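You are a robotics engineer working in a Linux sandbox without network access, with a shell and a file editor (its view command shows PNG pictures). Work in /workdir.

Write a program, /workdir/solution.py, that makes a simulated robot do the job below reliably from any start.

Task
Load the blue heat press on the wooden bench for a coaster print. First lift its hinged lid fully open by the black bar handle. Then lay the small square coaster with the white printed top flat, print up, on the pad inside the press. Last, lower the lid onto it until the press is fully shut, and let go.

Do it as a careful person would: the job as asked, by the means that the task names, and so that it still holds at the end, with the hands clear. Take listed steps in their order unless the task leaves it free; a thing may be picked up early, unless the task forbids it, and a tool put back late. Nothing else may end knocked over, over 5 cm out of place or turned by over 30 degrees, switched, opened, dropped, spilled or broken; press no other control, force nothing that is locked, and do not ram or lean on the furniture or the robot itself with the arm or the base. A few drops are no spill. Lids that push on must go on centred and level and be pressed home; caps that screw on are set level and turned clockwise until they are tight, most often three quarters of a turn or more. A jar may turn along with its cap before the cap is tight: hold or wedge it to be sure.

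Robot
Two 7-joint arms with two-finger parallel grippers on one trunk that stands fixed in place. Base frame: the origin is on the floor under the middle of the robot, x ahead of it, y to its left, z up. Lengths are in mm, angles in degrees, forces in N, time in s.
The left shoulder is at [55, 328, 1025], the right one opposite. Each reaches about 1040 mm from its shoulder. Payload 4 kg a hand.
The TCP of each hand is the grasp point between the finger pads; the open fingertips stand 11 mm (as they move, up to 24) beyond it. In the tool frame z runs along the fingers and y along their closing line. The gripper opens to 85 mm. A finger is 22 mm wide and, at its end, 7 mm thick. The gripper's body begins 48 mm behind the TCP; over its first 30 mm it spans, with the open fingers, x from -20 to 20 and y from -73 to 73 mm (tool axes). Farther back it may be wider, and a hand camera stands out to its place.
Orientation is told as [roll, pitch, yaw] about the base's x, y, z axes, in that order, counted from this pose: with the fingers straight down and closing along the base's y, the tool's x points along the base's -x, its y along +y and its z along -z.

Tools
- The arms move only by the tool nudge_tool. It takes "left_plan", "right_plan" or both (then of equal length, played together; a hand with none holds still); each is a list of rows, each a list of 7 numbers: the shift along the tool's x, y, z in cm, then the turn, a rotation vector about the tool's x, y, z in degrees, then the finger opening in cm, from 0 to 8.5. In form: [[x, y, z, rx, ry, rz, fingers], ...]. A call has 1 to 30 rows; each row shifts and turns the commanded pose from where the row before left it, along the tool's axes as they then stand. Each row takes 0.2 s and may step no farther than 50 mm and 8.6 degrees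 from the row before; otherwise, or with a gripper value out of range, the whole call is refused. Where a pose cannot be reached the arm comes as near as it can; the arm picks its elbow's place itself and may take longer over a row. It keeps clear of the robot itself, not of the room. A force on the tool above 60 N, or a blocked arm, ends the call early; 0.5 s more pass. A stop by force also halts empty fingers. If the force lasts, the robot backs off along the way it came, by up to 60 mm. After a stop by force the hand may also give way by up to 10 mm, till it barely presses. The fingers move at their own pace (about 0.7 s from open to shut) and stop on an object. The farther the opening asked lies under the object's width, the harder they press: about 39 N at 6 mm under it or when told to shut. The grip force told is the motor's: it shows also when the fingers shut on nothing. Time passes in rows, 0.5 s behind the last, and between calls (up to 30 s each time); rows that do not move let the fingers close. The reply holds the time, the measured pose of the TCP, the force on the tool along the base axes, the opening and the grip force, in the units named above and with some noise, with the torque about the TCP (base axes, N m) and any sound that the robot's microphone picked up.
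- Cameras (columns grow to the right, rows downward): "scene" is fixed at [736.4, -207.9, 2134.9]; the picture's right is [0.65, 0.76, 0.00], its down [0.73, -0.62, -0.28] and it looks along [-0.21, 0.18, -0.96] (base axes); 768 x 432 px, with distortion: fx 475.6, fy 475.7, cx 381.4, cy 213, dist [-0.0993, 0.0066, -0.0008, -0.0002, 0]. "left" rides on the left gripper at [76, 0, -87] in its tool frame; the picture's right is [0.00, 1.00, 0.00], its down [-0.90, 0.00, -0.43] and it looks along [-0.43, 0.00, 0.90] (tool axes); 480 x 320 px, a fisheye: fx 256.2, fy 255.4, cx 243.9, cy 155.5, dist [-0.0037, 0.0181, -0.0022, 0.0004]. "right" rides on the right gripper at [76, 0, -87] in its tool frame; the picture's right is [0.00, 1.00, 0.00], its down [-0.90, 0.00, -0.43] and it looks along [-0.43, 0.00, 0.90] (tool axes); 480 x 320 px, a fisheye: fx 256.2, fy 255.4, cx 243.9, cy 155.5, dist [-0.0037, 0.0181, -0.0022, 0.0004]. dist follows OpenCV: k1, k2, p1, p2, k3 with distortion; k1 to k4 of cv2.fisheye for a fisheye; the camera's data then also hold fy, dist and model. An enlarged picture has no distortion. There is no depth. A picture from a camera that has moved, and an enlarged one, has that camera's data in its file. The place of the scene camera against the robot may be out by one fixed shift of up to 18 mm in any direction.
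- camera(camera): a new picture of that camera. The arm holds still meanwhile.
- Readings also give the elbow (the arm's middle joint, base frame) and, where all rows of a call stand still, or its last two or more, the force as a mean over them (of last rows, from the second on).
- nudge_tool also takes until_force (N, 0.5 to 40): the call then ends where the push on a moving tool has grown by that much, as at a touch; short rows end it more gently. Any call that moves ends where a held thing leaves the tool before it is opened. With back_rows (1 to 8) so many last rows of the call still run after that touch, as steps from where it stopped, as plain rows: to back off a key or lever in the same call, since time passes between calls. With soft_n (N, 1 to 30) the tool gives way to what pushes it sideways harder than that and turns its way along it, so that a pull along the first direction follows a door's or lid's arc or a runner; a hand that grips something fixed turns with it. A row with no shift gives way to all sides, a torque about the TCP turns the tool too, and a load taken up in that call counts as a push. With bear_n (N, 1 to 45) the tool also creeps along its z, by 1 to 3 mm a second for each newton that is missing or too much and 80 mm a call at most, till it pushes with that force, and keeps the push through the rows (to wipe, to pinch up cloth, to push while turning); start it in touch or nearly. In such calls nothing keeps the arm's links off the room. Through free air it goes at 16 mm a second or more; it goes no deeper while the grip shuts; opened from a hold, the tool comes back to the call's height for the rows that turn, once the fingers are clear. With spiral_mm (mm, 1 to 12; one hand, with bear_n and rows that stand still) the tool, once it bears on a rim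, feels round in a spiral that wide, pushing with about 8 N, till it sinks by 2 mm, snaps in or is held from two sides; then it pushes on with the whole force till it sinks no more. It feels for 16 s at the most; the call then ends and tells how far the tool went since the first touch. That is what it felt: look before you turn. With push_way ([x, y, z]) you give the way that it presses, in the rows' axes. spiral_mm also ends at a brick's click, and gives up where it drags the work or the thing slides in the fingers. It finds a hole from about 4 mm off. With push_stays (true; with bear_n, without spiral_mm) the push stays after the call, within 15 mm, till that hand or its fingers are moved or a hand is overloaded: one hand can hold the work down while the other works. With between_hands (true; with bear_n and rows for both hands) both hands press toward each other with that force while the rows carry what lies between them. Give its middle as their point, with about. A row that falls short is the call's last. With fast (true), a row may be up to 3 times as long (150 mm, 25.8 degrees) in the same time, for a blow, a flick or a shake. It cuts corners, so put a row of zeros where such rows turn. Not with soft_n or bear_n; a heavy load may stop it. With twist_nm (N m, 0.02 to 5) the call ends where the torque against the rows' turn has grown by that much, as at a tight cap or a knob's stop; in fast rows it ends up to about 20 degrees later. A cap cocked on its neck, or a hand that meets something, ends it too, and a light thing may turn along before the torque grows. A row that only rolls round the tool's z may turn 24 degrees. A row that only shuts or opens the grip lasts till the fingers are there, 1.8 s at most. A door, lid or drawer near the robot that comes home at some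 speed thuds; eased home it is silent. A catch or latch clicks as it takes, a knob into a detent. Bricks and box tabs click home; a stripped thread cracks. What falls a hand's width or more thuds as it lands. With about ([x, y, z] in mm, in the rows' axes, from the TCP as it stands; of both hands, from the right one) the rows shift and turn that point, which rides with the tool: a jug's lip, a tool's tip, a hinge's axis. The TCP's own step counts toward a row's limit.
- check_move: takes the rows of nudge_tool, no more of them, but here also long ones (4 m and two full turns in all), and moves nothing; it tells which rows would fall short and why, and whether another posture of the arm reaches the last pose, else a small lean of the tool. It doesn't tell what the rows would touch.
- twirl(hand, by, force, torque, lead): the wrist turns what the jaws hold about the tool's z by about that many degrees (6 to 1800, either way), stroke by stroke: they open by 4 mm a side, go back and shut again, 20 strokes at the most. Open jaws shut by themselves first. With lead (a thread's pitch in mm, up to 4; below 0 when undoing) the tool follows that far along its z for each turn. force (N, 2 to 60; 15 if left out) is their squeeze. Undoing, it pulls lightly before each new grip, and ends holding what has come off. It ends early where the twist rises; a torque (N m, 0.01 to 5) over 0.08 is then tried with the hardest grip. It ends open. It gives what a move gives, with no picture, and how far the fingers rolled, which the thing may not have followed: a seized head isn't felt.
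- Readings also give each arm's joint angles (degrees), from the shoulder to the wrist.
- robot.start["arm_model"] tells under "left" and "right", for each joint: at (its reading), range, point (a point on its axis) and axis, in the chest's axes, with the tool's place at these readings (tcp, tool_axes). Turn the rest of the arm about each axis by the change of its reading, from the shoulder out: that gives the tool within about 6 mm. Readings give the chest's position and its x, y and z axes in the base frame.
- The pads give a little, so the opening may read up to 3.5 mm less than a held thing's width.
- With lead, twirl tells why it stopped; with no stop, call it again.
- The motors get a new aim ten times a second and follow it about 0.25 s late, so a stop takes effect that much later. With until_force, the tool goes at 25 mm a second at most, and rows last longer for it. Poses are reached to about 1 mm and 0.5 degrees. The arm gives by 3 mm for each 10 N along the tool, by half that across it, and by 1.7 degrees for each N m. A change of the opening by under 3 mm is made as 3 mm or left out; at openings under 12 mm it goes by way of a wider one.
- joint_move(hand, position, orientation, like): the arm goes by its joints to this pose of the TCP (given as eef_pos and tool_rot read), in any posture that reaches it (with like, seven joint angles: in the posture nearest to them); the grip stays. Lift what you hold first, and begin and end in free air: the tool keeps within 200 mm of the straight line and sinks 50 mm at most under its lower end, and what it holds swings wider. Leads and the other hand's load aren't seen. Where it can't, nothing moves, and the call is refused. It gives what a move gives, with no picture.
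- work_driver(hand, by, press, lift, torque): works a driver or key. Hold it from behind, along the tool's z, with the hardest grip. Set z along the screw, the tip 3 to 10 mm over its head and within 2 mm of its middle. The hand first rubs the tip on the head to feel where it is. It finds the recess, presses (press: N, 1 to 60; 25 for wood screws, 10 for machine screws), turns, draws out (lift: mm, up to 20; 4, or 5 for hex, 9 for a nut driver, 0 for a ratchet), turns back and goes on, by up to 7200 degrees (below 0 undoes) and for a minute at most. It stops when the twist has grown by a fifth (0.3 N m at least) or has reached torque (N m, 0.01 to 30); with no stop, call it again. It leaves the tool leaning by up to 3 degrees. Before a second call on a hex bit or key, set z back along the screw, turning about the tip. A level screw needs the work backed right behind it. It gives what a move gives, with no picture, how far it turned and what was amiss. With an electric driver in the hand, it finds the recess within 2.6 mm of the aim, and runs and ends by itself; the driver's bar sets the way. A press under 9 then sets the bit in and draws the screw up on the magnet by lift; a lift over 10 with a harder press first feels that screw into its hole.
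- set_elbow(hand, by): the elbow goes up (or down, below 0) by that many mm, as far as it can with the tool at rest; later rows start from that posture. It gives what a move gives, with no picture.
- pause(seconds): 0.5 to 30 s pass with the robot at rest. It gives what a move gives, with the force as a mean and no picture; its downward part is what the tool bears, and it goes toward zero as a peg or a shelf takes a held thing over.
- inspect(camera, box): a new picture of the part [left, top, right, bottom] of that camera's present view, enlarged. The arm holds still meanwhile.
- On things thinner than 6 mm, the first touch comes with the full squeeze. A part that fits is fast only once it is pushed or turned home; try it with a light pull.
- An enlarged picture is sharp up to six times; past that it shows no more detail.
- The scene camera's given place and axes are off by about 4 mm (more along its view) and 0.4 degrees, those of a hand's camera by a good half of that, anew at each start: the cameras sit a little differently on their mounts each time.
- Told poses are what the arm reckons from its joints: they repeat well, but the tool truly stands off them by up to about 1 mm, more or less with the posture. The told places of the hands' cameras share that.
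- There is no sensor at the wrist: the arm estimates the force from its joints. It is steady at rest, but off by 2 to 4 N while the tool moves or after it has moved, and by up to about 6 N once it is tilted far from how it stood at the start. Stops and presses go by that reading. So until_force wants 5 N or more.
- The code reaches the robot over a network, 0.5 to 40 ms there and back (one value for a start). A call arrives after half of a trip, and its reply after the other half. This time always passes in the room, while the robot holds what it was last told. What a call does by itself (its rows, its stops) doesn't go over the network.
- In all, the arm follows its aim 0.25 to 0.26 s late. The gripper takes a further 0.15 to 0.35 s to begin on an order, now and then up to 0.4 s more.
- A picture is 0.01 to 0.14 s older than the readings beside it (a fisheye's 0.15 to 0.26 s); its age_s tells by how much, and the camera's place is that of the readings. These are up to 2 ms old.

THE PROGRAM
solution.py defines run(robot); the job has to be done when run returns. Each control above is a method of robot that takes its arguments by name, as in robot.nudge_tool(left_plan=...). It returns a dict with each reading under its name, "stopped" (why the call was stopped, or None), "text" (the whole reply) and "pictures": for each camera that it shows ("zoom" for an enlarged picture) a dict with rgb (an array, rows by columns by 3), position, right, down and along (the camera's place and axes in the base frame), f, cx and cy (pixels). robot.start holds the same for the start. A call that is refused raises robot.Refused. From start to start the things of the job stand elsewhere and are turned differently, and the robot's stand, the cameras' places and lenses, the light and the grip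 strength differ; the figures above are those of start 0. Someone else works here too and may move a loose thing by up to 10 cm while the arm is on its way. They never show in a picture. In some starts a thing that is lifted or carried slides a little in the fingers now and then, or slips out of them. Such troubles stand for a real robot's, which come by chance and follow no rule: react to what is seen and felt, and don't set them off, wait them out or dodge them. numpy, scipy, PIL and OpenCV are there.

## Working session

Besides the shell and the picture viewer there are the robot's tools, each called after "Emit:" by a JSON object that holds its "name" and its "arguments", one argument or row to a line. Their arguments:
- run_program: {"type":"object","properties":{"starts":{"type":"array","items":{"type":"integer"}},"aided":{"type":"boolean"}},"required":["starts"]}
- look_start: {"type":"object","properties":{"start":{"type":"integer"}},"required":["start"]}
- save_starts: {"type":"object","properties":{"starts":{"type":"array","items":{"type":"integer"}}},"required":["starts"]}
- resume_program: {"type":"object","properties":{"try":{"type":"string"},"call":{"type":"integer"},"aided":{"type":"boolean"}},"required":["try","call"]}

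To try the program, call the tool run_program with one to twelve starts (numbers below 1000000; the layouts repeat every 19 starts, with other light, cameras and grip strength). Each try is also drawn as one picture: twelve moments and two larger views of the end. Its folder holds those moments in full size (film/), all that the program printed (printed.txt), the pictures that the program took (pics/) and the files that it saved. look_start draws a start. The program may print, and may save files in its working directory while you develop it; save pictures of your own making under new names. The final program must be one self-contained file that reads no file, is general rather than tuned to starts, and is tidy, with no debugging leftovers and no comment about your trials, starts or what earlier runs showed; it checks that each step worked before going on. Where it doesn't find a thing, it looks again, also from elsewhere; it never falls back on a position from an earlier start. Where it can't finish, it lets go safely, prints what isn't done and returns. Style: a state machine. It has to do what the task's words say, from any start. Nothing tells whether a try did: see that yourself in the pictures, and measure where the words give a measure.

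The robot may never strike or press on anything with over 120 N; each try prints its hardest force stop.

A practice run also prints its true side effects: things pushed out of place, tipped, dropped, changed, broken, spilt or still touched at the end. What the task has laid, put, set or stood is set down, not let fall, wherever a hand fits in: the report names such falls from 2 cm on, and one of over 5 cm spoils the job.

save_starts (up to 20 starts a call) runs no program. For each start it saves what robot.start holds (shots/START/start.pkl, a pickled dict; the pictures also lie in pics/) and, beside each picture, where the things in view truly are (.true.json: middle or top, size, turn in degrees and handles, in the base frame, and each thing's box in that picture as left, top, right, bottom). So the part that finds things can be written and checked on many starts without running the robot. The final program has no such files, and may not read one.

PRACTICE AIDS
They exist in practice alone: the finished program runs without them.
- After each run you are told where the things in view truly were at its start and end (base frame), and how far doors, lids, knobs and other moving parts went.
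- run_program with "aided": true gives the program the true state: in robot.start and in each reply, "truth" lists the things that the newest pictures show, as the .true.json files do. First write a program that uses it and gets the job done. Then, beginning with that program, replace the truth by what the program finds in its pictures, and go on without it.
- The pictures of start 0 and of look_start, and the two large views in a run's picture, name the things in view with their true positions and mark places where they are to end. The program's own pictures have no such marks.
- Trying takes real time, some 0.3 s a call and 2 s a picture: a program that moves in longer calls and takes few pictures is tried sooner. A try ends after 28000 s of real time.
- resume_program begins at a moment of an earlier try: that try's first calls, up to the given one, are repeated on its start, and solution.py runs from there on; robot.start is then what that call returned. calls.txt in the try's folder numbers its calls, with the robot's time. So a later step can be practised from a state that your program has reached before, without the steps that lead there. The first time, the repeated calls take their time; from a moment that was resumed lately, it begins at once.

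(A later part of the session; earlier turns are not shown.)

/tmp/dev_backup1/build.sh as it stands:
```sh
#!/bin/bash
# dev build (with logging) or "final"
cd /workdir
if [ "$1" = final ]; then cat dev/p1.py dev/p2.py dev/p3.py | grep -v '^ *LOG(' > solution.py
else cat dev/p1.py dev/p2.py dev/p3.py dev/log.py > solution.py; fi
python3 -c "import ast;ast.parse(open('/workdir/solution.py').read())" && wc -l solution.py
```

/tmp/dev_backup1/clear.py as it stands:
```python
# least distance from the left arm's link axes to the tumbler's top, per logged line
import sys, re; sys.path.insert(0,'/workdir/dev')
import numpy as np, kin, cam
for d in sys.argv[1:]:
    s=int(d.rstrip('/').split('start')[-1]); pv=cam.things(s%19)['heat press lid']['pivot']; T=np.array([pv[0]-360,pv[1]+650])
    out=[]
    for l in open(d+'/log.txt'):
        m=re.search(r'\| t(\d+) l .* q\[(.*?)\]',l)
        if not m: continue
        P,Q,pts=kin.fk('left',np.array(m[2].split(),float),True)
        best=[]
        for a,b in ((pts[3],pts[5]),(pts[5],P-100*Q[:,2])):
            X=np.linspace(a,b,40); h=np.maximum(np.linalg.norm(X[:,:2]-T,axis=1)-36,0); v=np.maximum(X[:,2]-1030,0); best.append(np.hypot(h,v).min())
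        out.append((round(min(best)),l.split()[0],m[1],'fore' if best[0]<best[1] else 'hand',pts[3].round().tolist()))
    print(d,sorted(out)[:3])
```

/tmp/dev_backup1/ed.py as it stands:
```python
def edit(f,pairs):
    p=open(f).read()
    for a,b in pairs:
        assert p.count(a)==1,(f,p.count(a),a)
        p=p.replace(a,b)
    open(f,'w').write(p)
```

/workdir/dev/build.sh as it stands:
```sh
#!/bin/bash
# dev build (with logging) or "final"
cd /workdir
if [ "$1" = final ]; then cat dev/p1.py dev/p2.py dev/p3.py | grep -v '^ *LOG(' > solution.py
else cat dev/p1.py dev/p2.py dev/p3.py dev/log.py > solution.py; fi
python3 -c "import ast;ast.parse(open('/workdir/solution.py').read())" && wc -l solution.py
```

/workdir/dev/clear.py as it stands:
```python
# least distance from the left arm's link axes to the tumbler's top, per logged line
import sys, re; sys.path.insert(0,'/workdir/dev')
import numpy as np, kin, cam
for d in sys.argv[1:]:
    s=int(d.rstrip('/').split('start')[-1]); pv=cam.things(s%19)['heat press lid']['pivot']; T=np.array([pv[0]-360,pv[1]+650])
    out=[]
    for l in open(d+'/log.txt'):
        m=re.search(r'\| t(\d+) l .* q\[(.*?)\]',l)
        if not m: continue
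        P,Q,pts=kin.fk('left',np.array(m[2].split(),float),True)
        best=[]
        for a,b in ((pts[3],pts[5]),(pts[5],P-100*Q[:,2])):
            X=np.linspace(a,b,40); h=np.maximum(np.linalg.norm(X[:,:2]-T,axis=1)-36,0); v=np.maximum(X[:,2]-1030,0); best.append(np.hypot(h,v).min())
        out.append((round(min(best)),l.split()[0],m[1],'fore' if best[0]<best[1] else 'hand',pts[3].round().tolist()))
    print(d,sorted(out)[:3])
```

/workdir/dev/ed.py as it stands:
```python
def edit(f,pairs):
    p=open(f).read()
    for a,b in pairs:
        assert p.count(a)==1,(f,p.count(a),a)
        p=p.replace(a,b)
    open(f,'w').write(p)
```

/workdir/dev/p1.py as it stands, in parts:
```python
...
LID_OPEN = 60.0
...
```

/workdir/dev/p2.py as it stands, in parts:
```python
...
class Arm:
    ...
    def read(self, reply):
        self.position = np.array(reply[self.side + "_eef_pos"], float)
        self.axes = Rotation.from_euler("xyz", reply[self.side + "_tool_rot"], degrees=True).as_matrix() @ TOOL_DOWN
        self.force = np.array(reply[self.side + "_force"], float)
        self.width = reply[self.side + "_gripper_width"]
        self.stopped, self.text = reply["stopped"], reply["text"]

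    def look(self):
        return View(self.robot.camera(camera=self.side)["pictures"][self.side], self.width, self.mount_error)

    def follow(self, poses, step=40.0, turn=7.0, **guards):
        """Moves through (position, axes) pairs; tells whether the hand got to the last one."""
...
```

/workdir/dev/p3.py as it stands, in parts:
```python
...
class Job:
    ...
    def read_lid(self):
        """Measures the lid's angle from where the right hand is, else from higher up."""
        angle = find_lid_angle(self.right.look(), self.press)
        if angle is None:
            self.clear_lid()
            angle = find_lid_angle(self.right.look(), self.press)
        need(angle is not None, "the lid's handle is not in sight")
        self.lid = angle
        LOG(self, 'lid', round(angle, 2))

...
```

```bash
cd /workdir; sed -n '/^inspect/,/^withdraw/p' runs/035_start2006/log.txt | cut -c1-170 | head -32; echo; for s in 2004 2005 2013; do echo == $s; grep -A4 'left the tool' runs/035_start$s/log.txt | cut -c1-150 | head -3; grep -A12 'left the tool' runs/035_start$s/log.txt | grep '^edge' | cut -c1-80; done; python3 dev/clear.py runs/034* runs/035* 2>&1 | tail -14
```

```text
inspect | t61 l p[497 282 1191] F[-2 2 2] w85.3 q[-4 0 -13 86 4 70 -8] 
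coaster [573.2 382.2 906.3 15.3] | t63 l p[575 382 1096] F[0 2 0] w0.0 q[-10 29 -7 58 3 92 3] 
slide | t63 l p[575 382 1096] F[0 2 0] w0.0 q[-10 29 -7 58 3 92 3] 
yaw -30 [16.0 103.0 39.0 44.9 122.0] | t63 l p[575 382 1096] F[0 2 0] w0.0 q[-10 29 -7 58 3 92 3] 
     ! t69 stopped in row 11 (left hand): the force on the tool changed by as much as was asked; the commanded pose now lies on the row's line, as far along as the tool g
touch 906.1 | t70 l p[589 382 930] F[-1 -1 6] w0.0 q[-13 36 -12 78 8 66 30] 
coaster [573.0 382.4 906.3 15.3] | t70 l p[589 382 930] F[-1 -1 6] w0.0 q[-13 36 -12 78 8 66 30] 
leg [-7.4 -20.0 -0.0] offset [16.4 -1.0 -0.0] | t70 l p[589 382 930] F[-1 -1 6] w0.0 q[-13 36 -12 78 8 66 30] 
coaster [566.8 364.7 906.1 15.0] | t71 l p[583 364 930] F[2 4 4] w0.0 q[-11 35 -12 80 8 65 28] 
leg [-100.3 -21.1 -0.0] offset [16.1 -1.2 -0.0] | t71 l p[583 364 930] F[2 4 4] w0.0 q[-11 35 -12 80 8 65 28] 
coaster [467.9 341.2 906.1 15.0] | t74 l p[484 340 930] F[4 0 6] w0.0 q[-12 23 -14 101 6 56 26] 
inspect | t76 l p[482 340 938] F[1 1 -1] w0.0 q[-12 23 -14 100 6 58 26] 
coaster [468.0 342.6 906.1 15.8] | t79 l p[469 341 1097] F[0 0 2] w0.0 q[-8 14 -9 82 2 85 -1] 
edge [455.6 342.6 901.1 0.2] | t79 l p[469 341 1097] F[0 0 2] w0.0 q[-8 14 -9 82 2 85 -1] 
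pinch | t79 l p[469 341 1097] F[0 0 2] w0.0 q[-8 14 -9 82 2 85 -1] 
swung | t88 l p[401 437 1234] F[1 1 1] w29.9 q[-90 32 -43 97 -59 102 -150] 
seen [465.4 342.0 906.1 14.6] | t90 l p[400 436 1043] F[1 3 3] w29.9 q[-85 52 -36 107 -46 86 -128] 
standoff | t92 l p[401 438 904] F[1 2 3] w29.9 q[-82 70 -30 104 -40 78 -117] 
in | t95 l p[429 378 903] F[0 3 2] w29.9 q[-77 70 -33 111 -45 68 -113] 
put_back | t96 l p[429 378 903] F[0 3 2] w0.0 q[-77 70 -33 111 -45 68 -113] 
released | t100 l p[401 437 907] F[2 0 1] w24.1 q[-81 59 -29 108 -39 72 -120] 
withdraw | t100 l p[401 437 907] F[2 0 1] w24.1 q[-81 59 -29 108 -39 72 -120] 
inspect | t115 l p[495 279 1191] F[-1 1 2] w85.3 q[-6 0 -15 86 4 70 -10] 
coaster [521.2 356.8 906.1 16.4] | t116 l p[529 352 1097] F[0 -1 1] w0.0 q[-10 22 -11 70 4 88 0] 
slide | t116 l p[529 352 1097] F[0 -1 1] w0.0 q[-10 22 -11 70 4 88 0] 
yaw 0 [48.9 140.0 50.0 72.0 95.9] | t116 l p[529 352 1097] F[0 -1 1] w0.0 q[-10 22 -11 70 4 88 0] 
     ! t128 stopped in row 9 (left hand): the force on the tool changed by as much as was asked; the commanded pose now lies on the row's line, as far along as the tool g
touch 906.0 | t128 l p[536 356 930] F[-2 0 6] w0.0 q[-9 30 -9 90 6 61 -2] 
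coaster [522.7 352.1 906.1 16.0] | t128 l p[536 356 930] F[-2 0 6] w0.0 q[-9 30 -9 90 6 61 -2] 
leg [-56.2 0.5 -0.0] offset [13.7 3.9 -0.0] | t128 l p[536 356 930] F[-2 0 6] w0.0 q[-9 30 -9 90 6 61 -2] 
coaster [468.2 352.7 906.0 15.9] | t130 l p[482 357 930] F[4 1 4] w0.0 q[-11 23 -10 101 5 56 -1] 
inspect | t132 l p[481 357 940] F[1 0 0] w0.0 q[-11 22 -10 100 5 58 -1] 

== 2004
     ! t102 stopped in row 7 (left hand): the held thing left the tool; the commanded pose is now the measured one
leg | t102 l p[548 168 980] F[0 0 -1] w0.0 q[-38 40 -40 103 -47 49 -151] stopped in row 7 (left hand): the held thing left the tool; the comman
withdraw | t102 l p[548 168 980] F[0 0 -1] w0.0 q[-38 40 -40 103 -47 49 -151] stopped in row 7 (left hand): the held thing left the tool; the comman
edge [403.8 251.2 900.0 0.2] coaster [532.3 132.9 905.0 12.2] | t119 l p[447 230
== 2005
     ! t102 stopped in row 6 (left hand): the held thing left the tool; the commanded pose is now the measured one
leg | t102 l p[683 76 1075] F[-2 -3 3] w0.0 q[-5 49 -13 51 -47 81 -175] stopped in row 6 (left hand): the held thing left the tool; the comman
withdraw | t102 l p[683 76 1075] F[-2 -3 3] w0.0 q[-5 49 -13 51 -47 81 -175] stopped in row 6 (left hand): the held thing left the tool; the comman
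edge [456.4 305.0 900.0 0.1] coaster [705.4 90.5 905.0 20.9] | t118 l p[496 230 
== 2013
     ! t99 stopped in row 8 (left hand): the held thing left the tool; the commanded pose is now the measured one
leg | t99 l p[596 189 981] F[1 1 2] w0.0 q[-31 42 -28 93 -50 58 -150] stopped in row 8 (left hand): the held thing left the tool; the comman
withdraw | t99 l p[596 189 981] F[1 1 2] w0.0 q[-31 42 -28 93 -50 58 -150] stopped in row 8 (left hand): the held thing left the tool; the comman
edge [456.1 300.7 900.4 0.1] coaster [604.3 135.5 905.4 72.8] | t116 l p[496 232
runs/034_start1021 [(112, 'released', '132', 'fore', [398.0, 395.0, 1267.0]), (112, 'withdraw', '132', 'fore', [398.0, 395.0, 1267.0]), (122, 'down', '129', 'fore', [428.0, 381.0, 1223.0])]
runs/035_start2003 [(95, 'down', '111', 'fore', [429.0, 408.0, 1212.0]), (99, 'released', '114', 'fore', [396.0, 420.0, 1262.0]), (99, 'withdraw', '114', 'fore', [396.0, 420.0, 1262.0])]
runs/035_start2004 [(95, 'leg', '102', 'hand', [266.0, 500.0, 1350.0]), (95, 'withdraw', '102', 'hand', [266.0, 500.0, 1350.0]), (98, 'down', '172', 'fore', [433.0, 388.0, 1211.0])]
runs/035_start2005 [(94, 'released', '177', 'fore', [423.0, 387.0, 1230.0]), (94, 'withdraw', '177', 'fore', [423.0, 387.0, 1230.0]), (96, 'down', '174', 'fore', [447.0, 370.0, 1184.0])]
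runs/035_start2006 [(82, 'coaster', '70', 'hand', [299.0, 391.0, 1366.0]), (82, 'leg', '70', 'hand', [299.0, 391.0, 1366.0]), (82, 'touch', '70', 'hand', [299.0, 391.0, 1366.0])]
runs/035_start2007 [(95, 'down', '115', 'fore', [433.0, 402.0, 1205.0]), (107, 'lay', '111', 'fore', [419.0, 406.0, 1231.0]), (107, 'leg', '111', 'fore', [419.0, 406.0, 1231.0])]
runs/035_start2008 [(107, 'released', '124', 'fore', [371.0, 443.0, 1285.0]), (107, 'withdraw', '124', 'fore', [371.0, 443.0, 1285.0]), (111, 'down', '122', 'fore', [407.0, 436.0, 1237.0])]
runs/035_start2009 [(104, 'released', '118', 'fore', [392.0, 419.0, 1267.0]), (104, 'withdraw', '118', 'fore', [392.0, 419.0, 1267.0]), (107, 'down', '114', 'fore', [421.0, 413.0, 1224.0])]
runs/035_start2010 [(89, 'down', '107', 'fore', [449.0, 342.0, 1184.0]), (92, 'released', '110', 'fore', [426.0, 361.0, 1230.0]), (92, 'withdraw', '110', 'fore', [426.0, 361.0, 1230.0])]
runs/035_start2011 [(88, 'down', '123', 'fore', [452.0, 336.0, 1177.0]), (100, 'released', '126', 'fore', [431.0, 348.0, 1223.0]), (100, 'withdraw', '126', 'fore', [431.0, 348.0, 1223.0])]
runs/035_start2012 [(114, 'down', '118', 'fore', [413.0, 373.0, 1249.0]), (115, 'released', '122', 'fore', [378.0, 380.0, 1296.0]), (115, 'withdraw', '122', 'fore', [378.0, 380.0, 1296.0])]
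runs/035_start2013 [(80, 'leg', '99', 'hand', [296.0, 479.0, 1340.0]), (80, 'withdraw', '99', 'hand', [296.0, 479.0, 1340.0]), (98, 'down', '169', 'fore', [447.0, 370.0, 1184.0])]
runs/035_start2014 [(95, 'down', '110', 'fore', [446.0, 383.0, 1185.0]), (96, 'released', '113', 'fore', [421.0, 399.0, 1230.0]), (96, 'withdraw', '113', 'fore', [421.0, 399.0, 1230.0])]
```

```bash
cd /workdir; grep -h 'REFUSED\|SHORT\|out of reach\|heard' runs/034*/log.txt runs/035*/log.txt | sed 's/|.*//' | cut -c1-170 | sed 's/t[0-9]* //' | sort | uniq -c | sort -rn | head -40
```

```text
     13      ! left hand out of reach, approached as far as the arm can: row 1
      5      ! heard: click / stopped in row 17 (right hand): the force on the tool changed by as much as was asked; the commanded pose now lies on the row's line, as far al
      2      ! heard: click / stopped in row 18 (right hand): the force on the tool changed by as much as was asked; the commanded pose now lies on the row's line, as far al
      2      ! heard: click / stopped in row 16 (right hand): the force on the tool changed by as much as was asked; the commanded pose now lies on the row's line, as far al
      2      ! heard: click / stopped in row 15 (right hand): the force on the tool changed by as much as was asked; the commanded pose now lies on the row's line, as far al
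      2      ! heard: click / stopped in row 14 (right hand): the force on the tool changed by as much as was asked; the commanded pose now lies on the row's line, as far al
      1 SHORT [3.6 -0.6 3.2] [-0.5 0.1 -0.0] 
      1 SHORT [3.3 2.4 2.9] [-0.1 -0.4 -0.1] 
      1 SHORT [3.3 -0.5 3.1] [-0.5 -0.0 -0.0] 
      1 SHORT [2.4 3.8 3.0] [-0.4 -0.4 0.1] 
      1 SHORT [0.5 3.9 3.2] [-0.3 -0.4 0.1] 
      1 SHORT [-5.5 5.3 4.9] [-0.9 -0.6 -0.0] 
      1 SHORT [-5.2 4.0 -0.1] [-0.8 -0.3 1.0] 
      1 SHORT [-4.1 -3.4 0.2] [0.3 0.7 0.9] 
      1 SHORT [-14.5 13.2 5.5] [-2.1 -0.6 0.7] 
      1 SHORT [-0.7 -0.1 -8.0] [-0.4 -9.9 -11.1] 
      1 REFUSED ifound no way there; nothing moved 
      1      ! left hand out of reach, approached as far as the arm can: row 7 (row 7: joint 7 at its end (1 is at the shoulder); short by 3.0 mm and 6.0 degrees)
```

```bash
cd /workdir; grep -m1 -B2 -A2 'out of reach' runs/035_start2003/log.txt | cut -c1-260; echo; grep -B3 -A3 'SHORT \[-14.5\|SHORT \[-0.7 -0.1\|REFUSED\|SHORT \[-5.5' runs/03[45]*/log.txt | cut -c9-230
```

```text
leg | t101 l p[625 116 985] F[0 -1 -1] w4.8 q[-23 47 -36 81 -35 56 -166] 
leg | t103 l p[628 -8 1054] F[-1 1 -1] w4.8 q[-15 53 -40 75 -49 58 -161] 
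     ! t104 left hand out of reach, approached as far as the arm can: row 1
elbow | t104 l p[628 -8 1054] F[1 0 0] w4.8 q[-6 48 -20 75 -64 67 -154] 
leg | t106 l p[628 -7 1020] F[0 0 -2] w4.8 q[-12 61 -27 79 -75 71 -135] 

_start2006/log.txt-on pad [697.5 -146.5 998.0 -9.8] | t201 r p[480 -129 1252] F[0 -1 -1] w85.3 q[-12 4 -56 77 27 75 -44] 
_start2006/log.txt-shut_lid | t201 r p[480 -129 1252] F[0 -1 -1] w85.3 q[-12 4 -56 77 27 75 -44] 
_start2006/log.txt-lid 60.75 | t205 r p[742 -190 1417] F[-1 -1 -2] w82.3 q[4 28 -42 32 50 71 14] 
_start2006/log.txt:SHORT [-5.5 5.3 4.9] [-0.9 -0.6 -0.0] | t209 r p[806 -186 1374] F[-12 0 1] w85.7 q[6 36 -41 27 50 67 16] 
_start2006/log.txt-entered | t209 r p[806 -186 1374] F[-12 0 1] w85.7 q[6 36 -41 27 50 67 16] 
_start2006/log.txt:SHORT [-14.5 13.2 5.5] [-2.1 -0.6 0.7] | t210 r p[801 -178 1370] F[-29 3 -3] w72.1 q[6 36 -41 28 49 67 17] 
_start2006/log.txt-caged | t210 r p[801 -178 1370] F[-29 3 -3] w72.1 q[6 36 -41 28 49 67 17] 
_start2006/log.txt-SHORT [-4.1 -3.4 0.2] [0.3 0.7 0.9] | t216 r p[598 -194 1140] F[-11 -9 1] w75.5 q[-6 6 -36 112 74 29 -45] 
_start2006/log.txt-near | t216 r p[598 -194 1140] F[-11 -9 1] w75.5 q[-6 6 -36 112 74 29 -45] 

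_start2009/log.txt-released | t118 l p[627 105 994] F[1 -1 2] w24.1 q[-14 55 -12 79 -70 80 -139] 
_start2009/log.txt-withdraw | t118 l p[627 105 994] F[1 -1 2] w24.1 q[-14 55 -12 79 -70 80 -139] 
_start2009/log.txt-back | t122 l p[372 333 1228] F[0 0 2] w24.1 q[-58 14 0 117 -67 114 -132] 
_start2009/log.txt:REFUSED it found no way there; nothing moved | t122 l p[374 335 1278] F[0 0 4] w24.1 q[-60 10 -4 110 -71 117 -143] 
_start2009/log.txt-     ! t125 left hand out of reach, approached as far as the arm can: row 7 (row 7: joint 7 at its end (1 is at the shoulder); short by 3.0 mm and 6.0 degrees)
_start2009/log.txt:SHORT [-0.7 -0.1 -8.0] [-0.4 -9.9 -11.1] | t125 l p[373 334 1295] F[-2 1 3] w24.1 q[-100 -7 -28 119 -78 114 -175] 
_start2009/log.txt-check_pad | t134 l p[373 334 1279] F[-2 0 0] w24.1 q[-10 -14 -4 80 -3 89 4] 
_start2009/log.txt-pad [700.5 -149.9 899.1 0.1] | t135 r p[429 -133 1251] F[2 0 1] w85.1 q[-22 -7 -56 82 14 73 -36] 
_start2009/log.txt-on pad [652.8 -11.2 996.1 22.1] | t135 r p[429 -133 1251] F[2 0 1] w85.1 q[-22 -7 -56 82 14 73 -36] 
```

```bash
cd /workdir; for d in runs/034* runs/035*; do echo "$(basename $d | cut -c10-) $(grep -h '^lid\|^entered\|^caged\|^near\|^stop\|^opened' $d/log.txt | sed -E 's/\| t[0-9]+ r p\[[^]]*\] //; s/ q\[.*//; s/^(lid [-0-9.]+).*/\1/; s/^(.)[a-z]+ (True |False )?F/\1/; s/ w/ /; s/\.[0-9]$//' | tr '\n' ' ')"; done; sed -n '1,14p' runs/035_start2006/log.txt | cut -c1-150; tail -16 runs/035_start2006/log.txt | cut -c1-150
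```

```text
1021 lid 0.41 e[0 2 -2] 82 c[0 3 -2] 63 n[-6 2 -5] 63 s[-4 1 -4] 63 o[1 2 -3] 82 lid 60.39 lid 60 e[0 2 -2] 82 c[-5 2 -3] 64 n[0 3 -5] 63 s[0 4 0] 63 o[0 2 -2] 82 lid 0.62 
2003 lid -0.11 e[-1 0 -1] 82 c[-6 0 -4] 64 n[-8 1 -6] 64 s[-5 2 -5] 64 o[0 2 -2] 82 lid 60.23 lid 60.52 e[0 0 -1] 82 c[-8 0 -4] 64 n[-1 2 0] 63 s[-1 -1 0] 64 o[-1 0 -4] 82 lid 0.14 
2004 lid 0.16 e[1 -2 3] 82 c[-5 -2 -1] 63 n[-7 -2 -2] 63 s[-4 -1 -2] 63 o[0 -2 -1] 82 lid 60.22 lid 60.51 e[0 -3 1] 82 c[-8 -1 -2] 63 n[1 -2 3] 63 s[3 -3 5] 63 o[1 -2 1] 82 lid 0.08 
2005 lid 0.11 e[-2 1 2] 82 c[-2 1 -1] 63 n[-7 -1 -2] 64 s[-5 1 -3] 63 o[-1 2 0] 82 lid 60.02 lid 60.07 e[0 -1 2] 82 c[-5 1 -2] 63 n[1 1 2] 63 s[0 0 2] 63 o[0 -1 -3] 82 lid 0.12 
2006 lid -0.01 e[0 -2 -2] 81 c[-2 -1 -4] 63 n[-4 -2 -5] 64 s[1 -1 -2] 63 o[0 -1 -3] 81 lid 59.91 lid 60.75 e[-12 0 1] 85 c[-29 3 -3] 72 n[-11 -9 1] 75 s[-4 -3 3] 73 o[2 -2 -3] 81 lid 0.14 
2007 lid 0.06 e[1 1 0] 82 c[0 0 -1] 63 n[-3 -1 -5] 64 s[-1 -1 -3] 63 o[0 1 -2] 82 lid 60.12 lid 60.38 e[0 -1 -2] 82 c[-3 0 -2] 64 n[1 -2 0] 63 s[3 0 3] 63 o[0 0 -1] 82 lid 0.42 
2008 lid 0.02 e[2 1 0] 82 c[1 -1 0] 63 n[-4 0 -2] 63 s[-1 -1 -2] 63 o[1 0 0] 83 lid 60.07 lid 60.27 e[0 0 0] 82 c[-4 -1 -3] 63 n[1 -1 0] 63 s[4 0 3] 63 o[2 0 1] 82 lid -0.02 
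2009 lid 0.15 e[1 0 2] 82 c[-2 -1 -1] 63 n[-5 1 -3] 64 s[-2 1 -2] 63 o[1 0 -1] 82 lid 60.27 lid 60.43 e[0 0 2] 82 c[-3 2 -2] 64 n[3 0 3] 63 s[1 1 4] 63 o[2 0 0] 82 lid 0.27 
2010 lid -0.16 e[0 0 -1] 82 c[-1 -1 -3] 63 n[-5 -2 -5] 63 s[-4 0 -5] 63 o[0 -1 -2] 82 lid 59.97 lid 60.32 e[0 1 0] 82 c[-6 -2 -3] 63 n[3 0 -1] 63 s[0 -1 2] 63 o[0 0 -2] 82 lid 0.11 
2011 lid -0.29 e[-1 -2 -1] 82 c[-3 -2 -1] 63 n[-6 -3 -3] 64 s[-4 -1 -2] 64 o[0 0 0] 81 lid 60.02 lid 60.84 e[-3 -1 -2] 82 c[-15 0 -7] 66 n[0 0 2] 63 s[-1 -1 2] 63 o[-3 -1 0] 82 lid -0.16 
2012 lid -0.14 e[0 3 2] 82 c[-4 2 -2] 63 n[-6 0 -3] 63 s[-2 3 -3] 63 o[0 2 -2] 82 lid 60.14 lid 60 e[-2 1 0] 82 c[-7 1 -3] 64 n[1 1 3] 63 s[3 1 1] 63 o[0 1 0] 82 lid 0.11 
2013 lid 0.27 e[0 -1 -2] 82 c[-4 -1 -5] 63 n[-7 -1 -6] 63 s[-4 -1 -4] 63 o[0 -1 -3] 82 lid 60.14 lid 60.79 e[-1 -1 -2] 81 c[-7 0 -5] 63 n[-2 0 -5] 63 s[0 -1 0] 63 o[0 -1 -3] 82 lid 0.34 
2014 lid -0.05 e[4 1 0] 82 c[-1 2 -2] 64 n[-2 1 -3] 64 s[0 1 -2] 64 o[2 0 -1] 82 lid 60.03 lid 60.12 e[4 1 0] 82 c[0 2 -1] 63 n[4 1 2] 63 s[4 1 3] 63 o[4 1 -2] 82 lid -0.02 
get_ready | t0 r p[374 -335 1129] F[0 0 0] w85.3 q[-110 -22 -76 90 -22 95 -148] 
locate_press | t30 r p[374 -335 1280] F[0 0 -1] w85.3 q[-9 -14 -4 80 -3 89 4] 
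measure_hinge | t32 r p[523 -143 1267] F[-1 -1 -2] w85.3 q[6 7 -32 70 25 76 -37] 
open_lid | t36 r p[531 -191 1172] F[-1 -2 -1] w82.3 q[-1 -6 -30 115 56 28 -32] 
lid -0.01 | t37 r p[529 -190 1172] F[-1 -2 -1] w82.3 q[-1 -6 -30 115 56 28 -32] 
entered | t41 r p[592 -191 1122] F[0 -2 -2] w81.9 q[0 6 -30 115 82 27 -55] 
caged | t42 r p[595 -191 1117] F[-2 -1 -4] w63.6 q[0 7 -30 115 84 27 -57] 
near | t48 r p[787 -191 1354] F[-4 -2 -5] w64.3 q[2 30 -36 41 46 60 11] 
     ! t52 stopped in row 14 (right hand): the force on the tool changed by as much as was asked; the commanded pose now lies on the row's line, as fa
stop False | t52 r p[812 -191 1362] F[1 -1 -2] w63.9 q[6 36 -36 28 46 66 17] stopped in row 14 (right hand): the force on the tool changed by as mu
opened | t53 r p[807 -191 1370] F[0 -1 -3] w81.9 q[6 35 -36 29 46 65 16] 
lid 59.91 | t55 r p[743 -191 1418] F[0 -1 -2] w81.9 q[6 27 -36 32 44 70 16] 
check_pad | t57 r p[499 -190 1405] F[-2 -1 -1] w81.9 q[-12 -10 -35 74 19 62 13] 
pad [747.3 -150.0 901.3 -0.7] | t59 r p[480 -129 1252] F[0 0 -2] w84.7 q[-9 4 -53 77 27 76 -44] 
coaster [704.6 -147.7 998.0 81.0] | t196 r p[688 -168 1023] F[0 2 3] w0.0 q[-6 33 -43 86 54 46 -57] 
check_pad | t199 r p[625 -168 1122] F[2 -1 -2] w0.0 q[-12 22 -50 84 43 56 -49] 
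pad [744.7 -151.8 901.0 -0.3] | t201 r p[480 -129 1252] F[0 -1 -1] w85.3 q[-12 4 -56 77 27 75 -44] 
on pad [697.5 -146.5 998.0 -9.8] | t201 r p[480 -129 1252] F[0 -1 -1] w85.3 q[-12 4 -56 77 27 75 -44] 
shut_lid | t201 r p[480 -129 1252] F[0 -1 -1] w85.3 q[-12 4 -56 77 27 75 -44] 
lid 60.75 | t205 r p[742 -190 1417] F[-1 -1 -2] w82.3 q[4 28 -42 32 50 71 14] 
SHORT [-5.5 5.3 4.9] [-0.9 -0.6 -0.0] | t209 r p[806 -186 1374] F[-12 0 1] w85.7 q[6 36 -41 27 50 67 16] 
entered | t209 r p[806 -186 1374] F[-12 0 1] w85.7 q[6 36 -41 27 50 67 16] 
SHORT [-14.5 13.2 5.5] [-2.1 -0.6 0.7] | t210 r p[801 -178 1370] F[-29 3 -3] w72.1 q[6 36 -41 28 49 67 17] 
caged | t210 r p[801 -178 1370] F[-29 3 -3] w72.1 q[6 36 -41 28 49 67 17] 
SHORT [-4.1 -3.4 0.2] [0.3 0.7 0.9] | t216 r p[598 -194 1140] F[-11 -9 1] w75.5 q[-6 6 -36 112 74 29 -45] 
near | t216 r p[598 -194 1140] F[-11 -9 1] w75.5 q[-6 6 -36 112 74 29 -45] 
     ! t220 heard: click / stopped in row 14 (right hand): the force on the tool changed by as much as was asked; the commanded pose now lies on the r
stop True | t220 r p[592 -193 1121] F[-4 -3 3] w73.1 q[-4 7 -35 115 84 30 -55] stopped in row 14 (right hand): the force on the tool changed by as mu
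opened | t221 r p[591 -192 1125] F[2 -2 -3] w81.9 q[-4 6 -35 115 82 28 -54] 
lid 0.14 | t223 r p[527 -192 1175] F[1 -3 -1] w81.9 q[-4 -7 -34 115 55 28 -30] 
```

```bash
cd /workdir; python3 - <<'E'
import sys; sys.path.insert(0,'dev')
from ed import edit
edit('dev/p2.py',[
('''    def look(self):
        return''','''    def look(self):
        """A picture from the hand, taken once the arm has come to rest, since pictures lag the readings."""
        self.read(self.robot.pause(seconds=0.5))
        return'''),
])
E
dev/build.sh; grep -n 'stopped\|\.text' dev/p3.py | grep -v LOG
```

```text
1076 solution.py
216:                clicked = "click" in arm.text
360:        if not arm.stopped:
```

Emit:
{"name": "run_program", "arguments": {
  "starts": [2006,2011]
}}

```text
start 2006: the program ran to its end; ended at 189 s after 105 calls; force stops 0; side effects: none; picture: runs/036_start2006/film.png
truly, at the start (base frame, mm): heat press lid middle [712.0, -150.0, 1024.0], turned to -0.0 degrees (shut 0.0, open 60.0); wood coaster middle [574.0, 382.0, 902.0], turned 105.0 degrees; steel tumbler middle [560.0, 500.0, 965.0], turned 0.0 degrees; heat press power switch middle [503.0, -30.0, 948.0], turned to -20.0 degrees (shut -20.0, open 20.0)
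truly, at the end (base frame, mm): heat press lid middle [712.0, -150.0, 1025.0], turned to 0.1 degrees (shut 0.0, open 60.0); wood coaster middle [703.0, -151.0, 994.0], turned 80.0 degrees; heat press pad top [700.0, -150.0, 992.0], turned -90.0 degrees; heat press power switch middle [503.0, -30.0, 948.0], turned to -20.0 degrees (shut -20.0, open 20.0); steel tumbler middle [560.0, 500.0, 965.0], turned 0.0 degrees; heat press middle [750.0, -150.0, 975.0], turned -90.0 degrees
truly, parts that move: heat press lid turns from 0 (shut) to 60 (open) degrees: -0 at the start, -0 to 60 on the way, 0.1 at the end; heat press power switch turns from -20 (shut) to 20 (open) degrees: -20 at the start, -20 to -20 on the way, -20 at the end; tumbler press power switch turns from -20 (shut) to 20 (open) degrees: -20 at the start, -20 to -20 on the way, -20 at the end; tumbler press clamp turns from 0 (shut) to 100 (open) degrees: 100 at the start, 100 to 100 on the way, 100 at the end; resin cabinet top drawer slides from 0 (shut) to 380 (open) mm: 0 at the start, 0 to 0 on the way, 0 at the end
Done: the coaster lies on the pad and the press is shut.
get_ready locate_press measure_hinge open_lid check_pad survey inspect slide inspect pinch carry lay withdraw check_pad centre check_pad shut_lid

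start 2011: the program ran to its end; ended at 185 s after 108 calls; force stops 0; side effects: none; picture: runs/036_start2011/film.png
truly, at the start (base frame, mm): heat press lid middle [712.0, -250.0, 1024.0], turned to -0.0 degrees (shut 0.0, open 60.0); wood coaster middle [611.0, 240.0, 902.0], turned 0.0 degrees; steel tumbler middle [560.0, 400.0, 965.0], turned 0.0 degrees; heat press power switch middle [503.0, -130.0, 948.0], turned to -20.0 degrees (shut -20.0, open 20.0); heat press middle [750.0, -250.0, 975.0], turned -90.0 degrees; tumbler press power switch middle [763.0, 445.0, 959.0], turned to -20.0 degrees (shut -20.0, open 20.0); steel tumbler middle [560.0, 700.0, 965.0], turned 0.0 degrees
truly, at the end (base frame, mm): heat press lid middle [712.0, -250.0, 1025.0], turned to 0.1 degrees (shut 0.0, open 60.0); wood coaster middle [699.0, -248.0, 994.0], turned -39.0 degrees; heat press pad top [700.0, -250.0, 992.0], turned -90.0 degrees; heat press power switch middle [503.0, -130.0, 948.0], turned to -20.0 degrees (shut -20.0, open 20.0); steel tumbler middle [560.0, 400.0, 965.0], turned 0.0 degrees; heat press middle [750.0, -250.0, 975.0], turned -90.0 degrees
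truly, parts that move: heat press lid turns from 0 (shut) to 60 (open) degrees: -0 at the start, -0 to 60 on the way, 0.1 at the end; heat press power switch turns from -20 (shut) to 20 (open) degrees: -20 at the start, -20 to -20 on the way, -20 at the end; tumbler press power switch turns from -20 (shut) to 20 (open) degrees: -20 at the start, -20 to -20 on the way, -20 at the end; tumbler press clamp turns from 0 (shut) to 100 (open) degrees: 100 at the start, 100 to 100 on the way, 100 at the end; resin cabinet top drawer slides from 0 (shut) to 380 (open) mm: 0 at the start, 0 to 0 on the way, 0 at the end
Done: the coaster lies on the pad and the press is shut.
get_ready locate_press measure_hinge open_lid check_pad survey inspect slide inspect pinch carry lay withdraw check_pad centre check_pad shut_lid
```

```bash
cd /workdir; cat > dev/cage.sh <<'E'
#!/bin/bash
for d in "$@"; do echo "$(basename $d | cut -c10-) $(grep -h '^lid\|^entered\|^caged\|^near\|^stop\|^opened' $d/log.txt | sed -E 's/\| t[0-9]+ r p\[[^]]*\] //; s/ q\[.*//; s/^(lid [-0-9.]+).*/\1/; s/^(.)[a-z]+ (True |False )?F/\1/; s/ w/ /; s/\.[0-9]$//' | tr '\n' ' ')"; done
E
chmod +x dev/cage.sh; dev/cage.sh runs/035_start2006 runs/036_start2006 runs/035_start2011 runs/036_start2011; for d in runs/035_start2006 runs/036_start2006 runs/035_start2011 runs/036_start2011; do echo == $d; grep -h '^pad\|^on pad \[\|^in hand\|^edge' $d/log.txt | sed 's/|.*//' ; done; grep -n -A3 'def look' solution.py
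```

```text
2006 lid -0.01 e[0 -2 -2] 81 c[-2 -1 -4] 63 n[-4 -2 -5] 64 s[1 -1 -2] 63 o[0 -1 -3] 81 lid 59.91 lid 60.75 e[-12 0 1] 85 c[-29 3 -3] 72 n[-11 -9 1] 75 s[-4 -3 3] 73 o[2 -2 -3] 81 lid 0.14 
2006 lid 0.09 e[0 -3 -2] 82 c[-4 0 -4] 63 n[-7 -2 -4] 64 s[-2 -1 -3] 63 o[2 -3 -1] 81 lid 59.98 lid 60.02 e[1 -3 3] 84 c[-3 -2 -2] 64 n[-2 -3 -2] 63 s[0 -2 1] 63 o[0 -2 -2] 81 lid 0.15 
2011 lid -0.29 e[-1 -2 -1] 82 c[-3 -2 -1] 63 n[-6 -3 -3] 64 s[-4 -1 -2] 64 o[0 0 0] 81 lid 60.02 lid 60.84 e[-3 -1 -2] 82 c[-15 0 -7] 66 n[0 0 2] 63 s[-1 -1 2] 63 o[-3 -1 0] 82 lid -0.16 
2011 lid 0.13 e[-2 -2 0] 82 c[-2 -2 -1] 63 n[-6 -1 -2] 64 s[-4 -1 -2] 64 o[-1 0 2] 81 lid 60.43 lid 60.47 e[0 -1 3] 82 c[-5 -1 -1] 64 n[-1 -2 0] 63 s[-1 -1 2] 63 o[-2 -1 -1] 82 lid 0.45 
== runs/035_start2006
pad [747.3 -150.0 901.3 -0.7] 
edge [455.5 283.6 901.3 -0.0] coaster [575.3 382.0 906.3 15.5] 
edge [455.6 342.6 901.1 0.2] 
pad [749.7 -150.5 901.1 0.0] 
edge [455.6 342.6 901.1 0.2] coaster [529.0 350.7 906.1 16.3] 
edge [452.9 353.0 901.0 0.1] 
pad [749.6 -150.1 901.0 -0.1] 
in hand [702.6 -12.3 1025.5 -9.2] 
pad [749.8 -150.1 901.0 -0.1] 
on pad [704.8 -14.9 998.0 81.4] 
pad [744.7 -151.8 901.0 -0.3] 
on pad [697.5 -146.5 998.0 -9.8] 
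== runs/036_start2006
pad [749.6 -150.5 901.3 -0.2] 
edge [453.7 280.6 901.3 0.1] coaster [573.1 383.3 906.3 15.9] 
edge [454.6 359.6 900.9 0.0] 
pad [750.6 -149.9 900.9 -0.2] 
in hand [704.4 -10.0 1025.4 -9.4] 
pad [750.5 -150.1 900.9 -0.1] 
on pad [703.0 -14.7 997.9 79.6] 
pad [750.3 -150.7 900.9 -0.2] 
on pad [705.4 -149.1 997.9 -10.4] 
== runs/035_start2011
pad [746.5 -250.9 899.7 -1.0] 
edge [454.5 184.0 899.7 -0.2] coaster [611.2 240.8 904.7 0.7] 
edge [453.0 233.5 899.9 -0.2] 
pad [746.4 -251.0 899.9 -0.1] 
in hand [696.8 -114.4 1024.4 -27.8] 
pad [746.5 -249.9 899.9 0.1] 
on pad [701.2 -118.6 996.9 62.6] 
pad [746.1 -250.2 899.9 -0.0] 
on pad [697.4 -249.7 996.9 44.2] 
== runs/036_start2011
pad [747.6 -250.8 897.9 -0.0] 
edge [453.9 179.2 897.9 -0.2] coaster [611.7 240.5 902.9 1.3] 
edge [454.7 239.5 899.8 -0.2] 
pad [747.3 -250.0 899.8 0.1] 
in hand [694.5 -112.2 1024.3 -24.1] 
pad [747.6 -250.4 899.8 -0.2] 
on pad [700.5 -114.3 996.8 66.2] 
pad [747.0 -250.9 899.8 -0.0] 
on pad [698.3 -249.0 996.8 50.5] 
408:    def look(self):
409-        """A picture from the hand, taken once the arm has come to rest, since pictures lag the readings."""
410-        self.read(self.robot.pause(seconds=0.5))
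411-        return View(self.robot.camera(camera=self.side)["pictures"][self.side], self.width, self.mount_error)
```

```bash
cd /workdir; python3 - <<'E'
import sys; sys.path.insert(0,'dev')
from ed import edit
edit('dev/p3.py',[
('''        self.lid = angle
''','''        self.lid = np.clip(angle, 0.0, LID_OPEN)
'''),
])
E
dev/build.sh; python3 -c "print([(s,s%19) for s in range(3003,3013)])"
```

```text
1076 solution.py
[(3003, 1), (3004, 2), (3005, 3), (3006, 4), (3007, 5), (3008, 6), (3009, 7), (3010, 8), (3011, 9), (3012, 10)]
```

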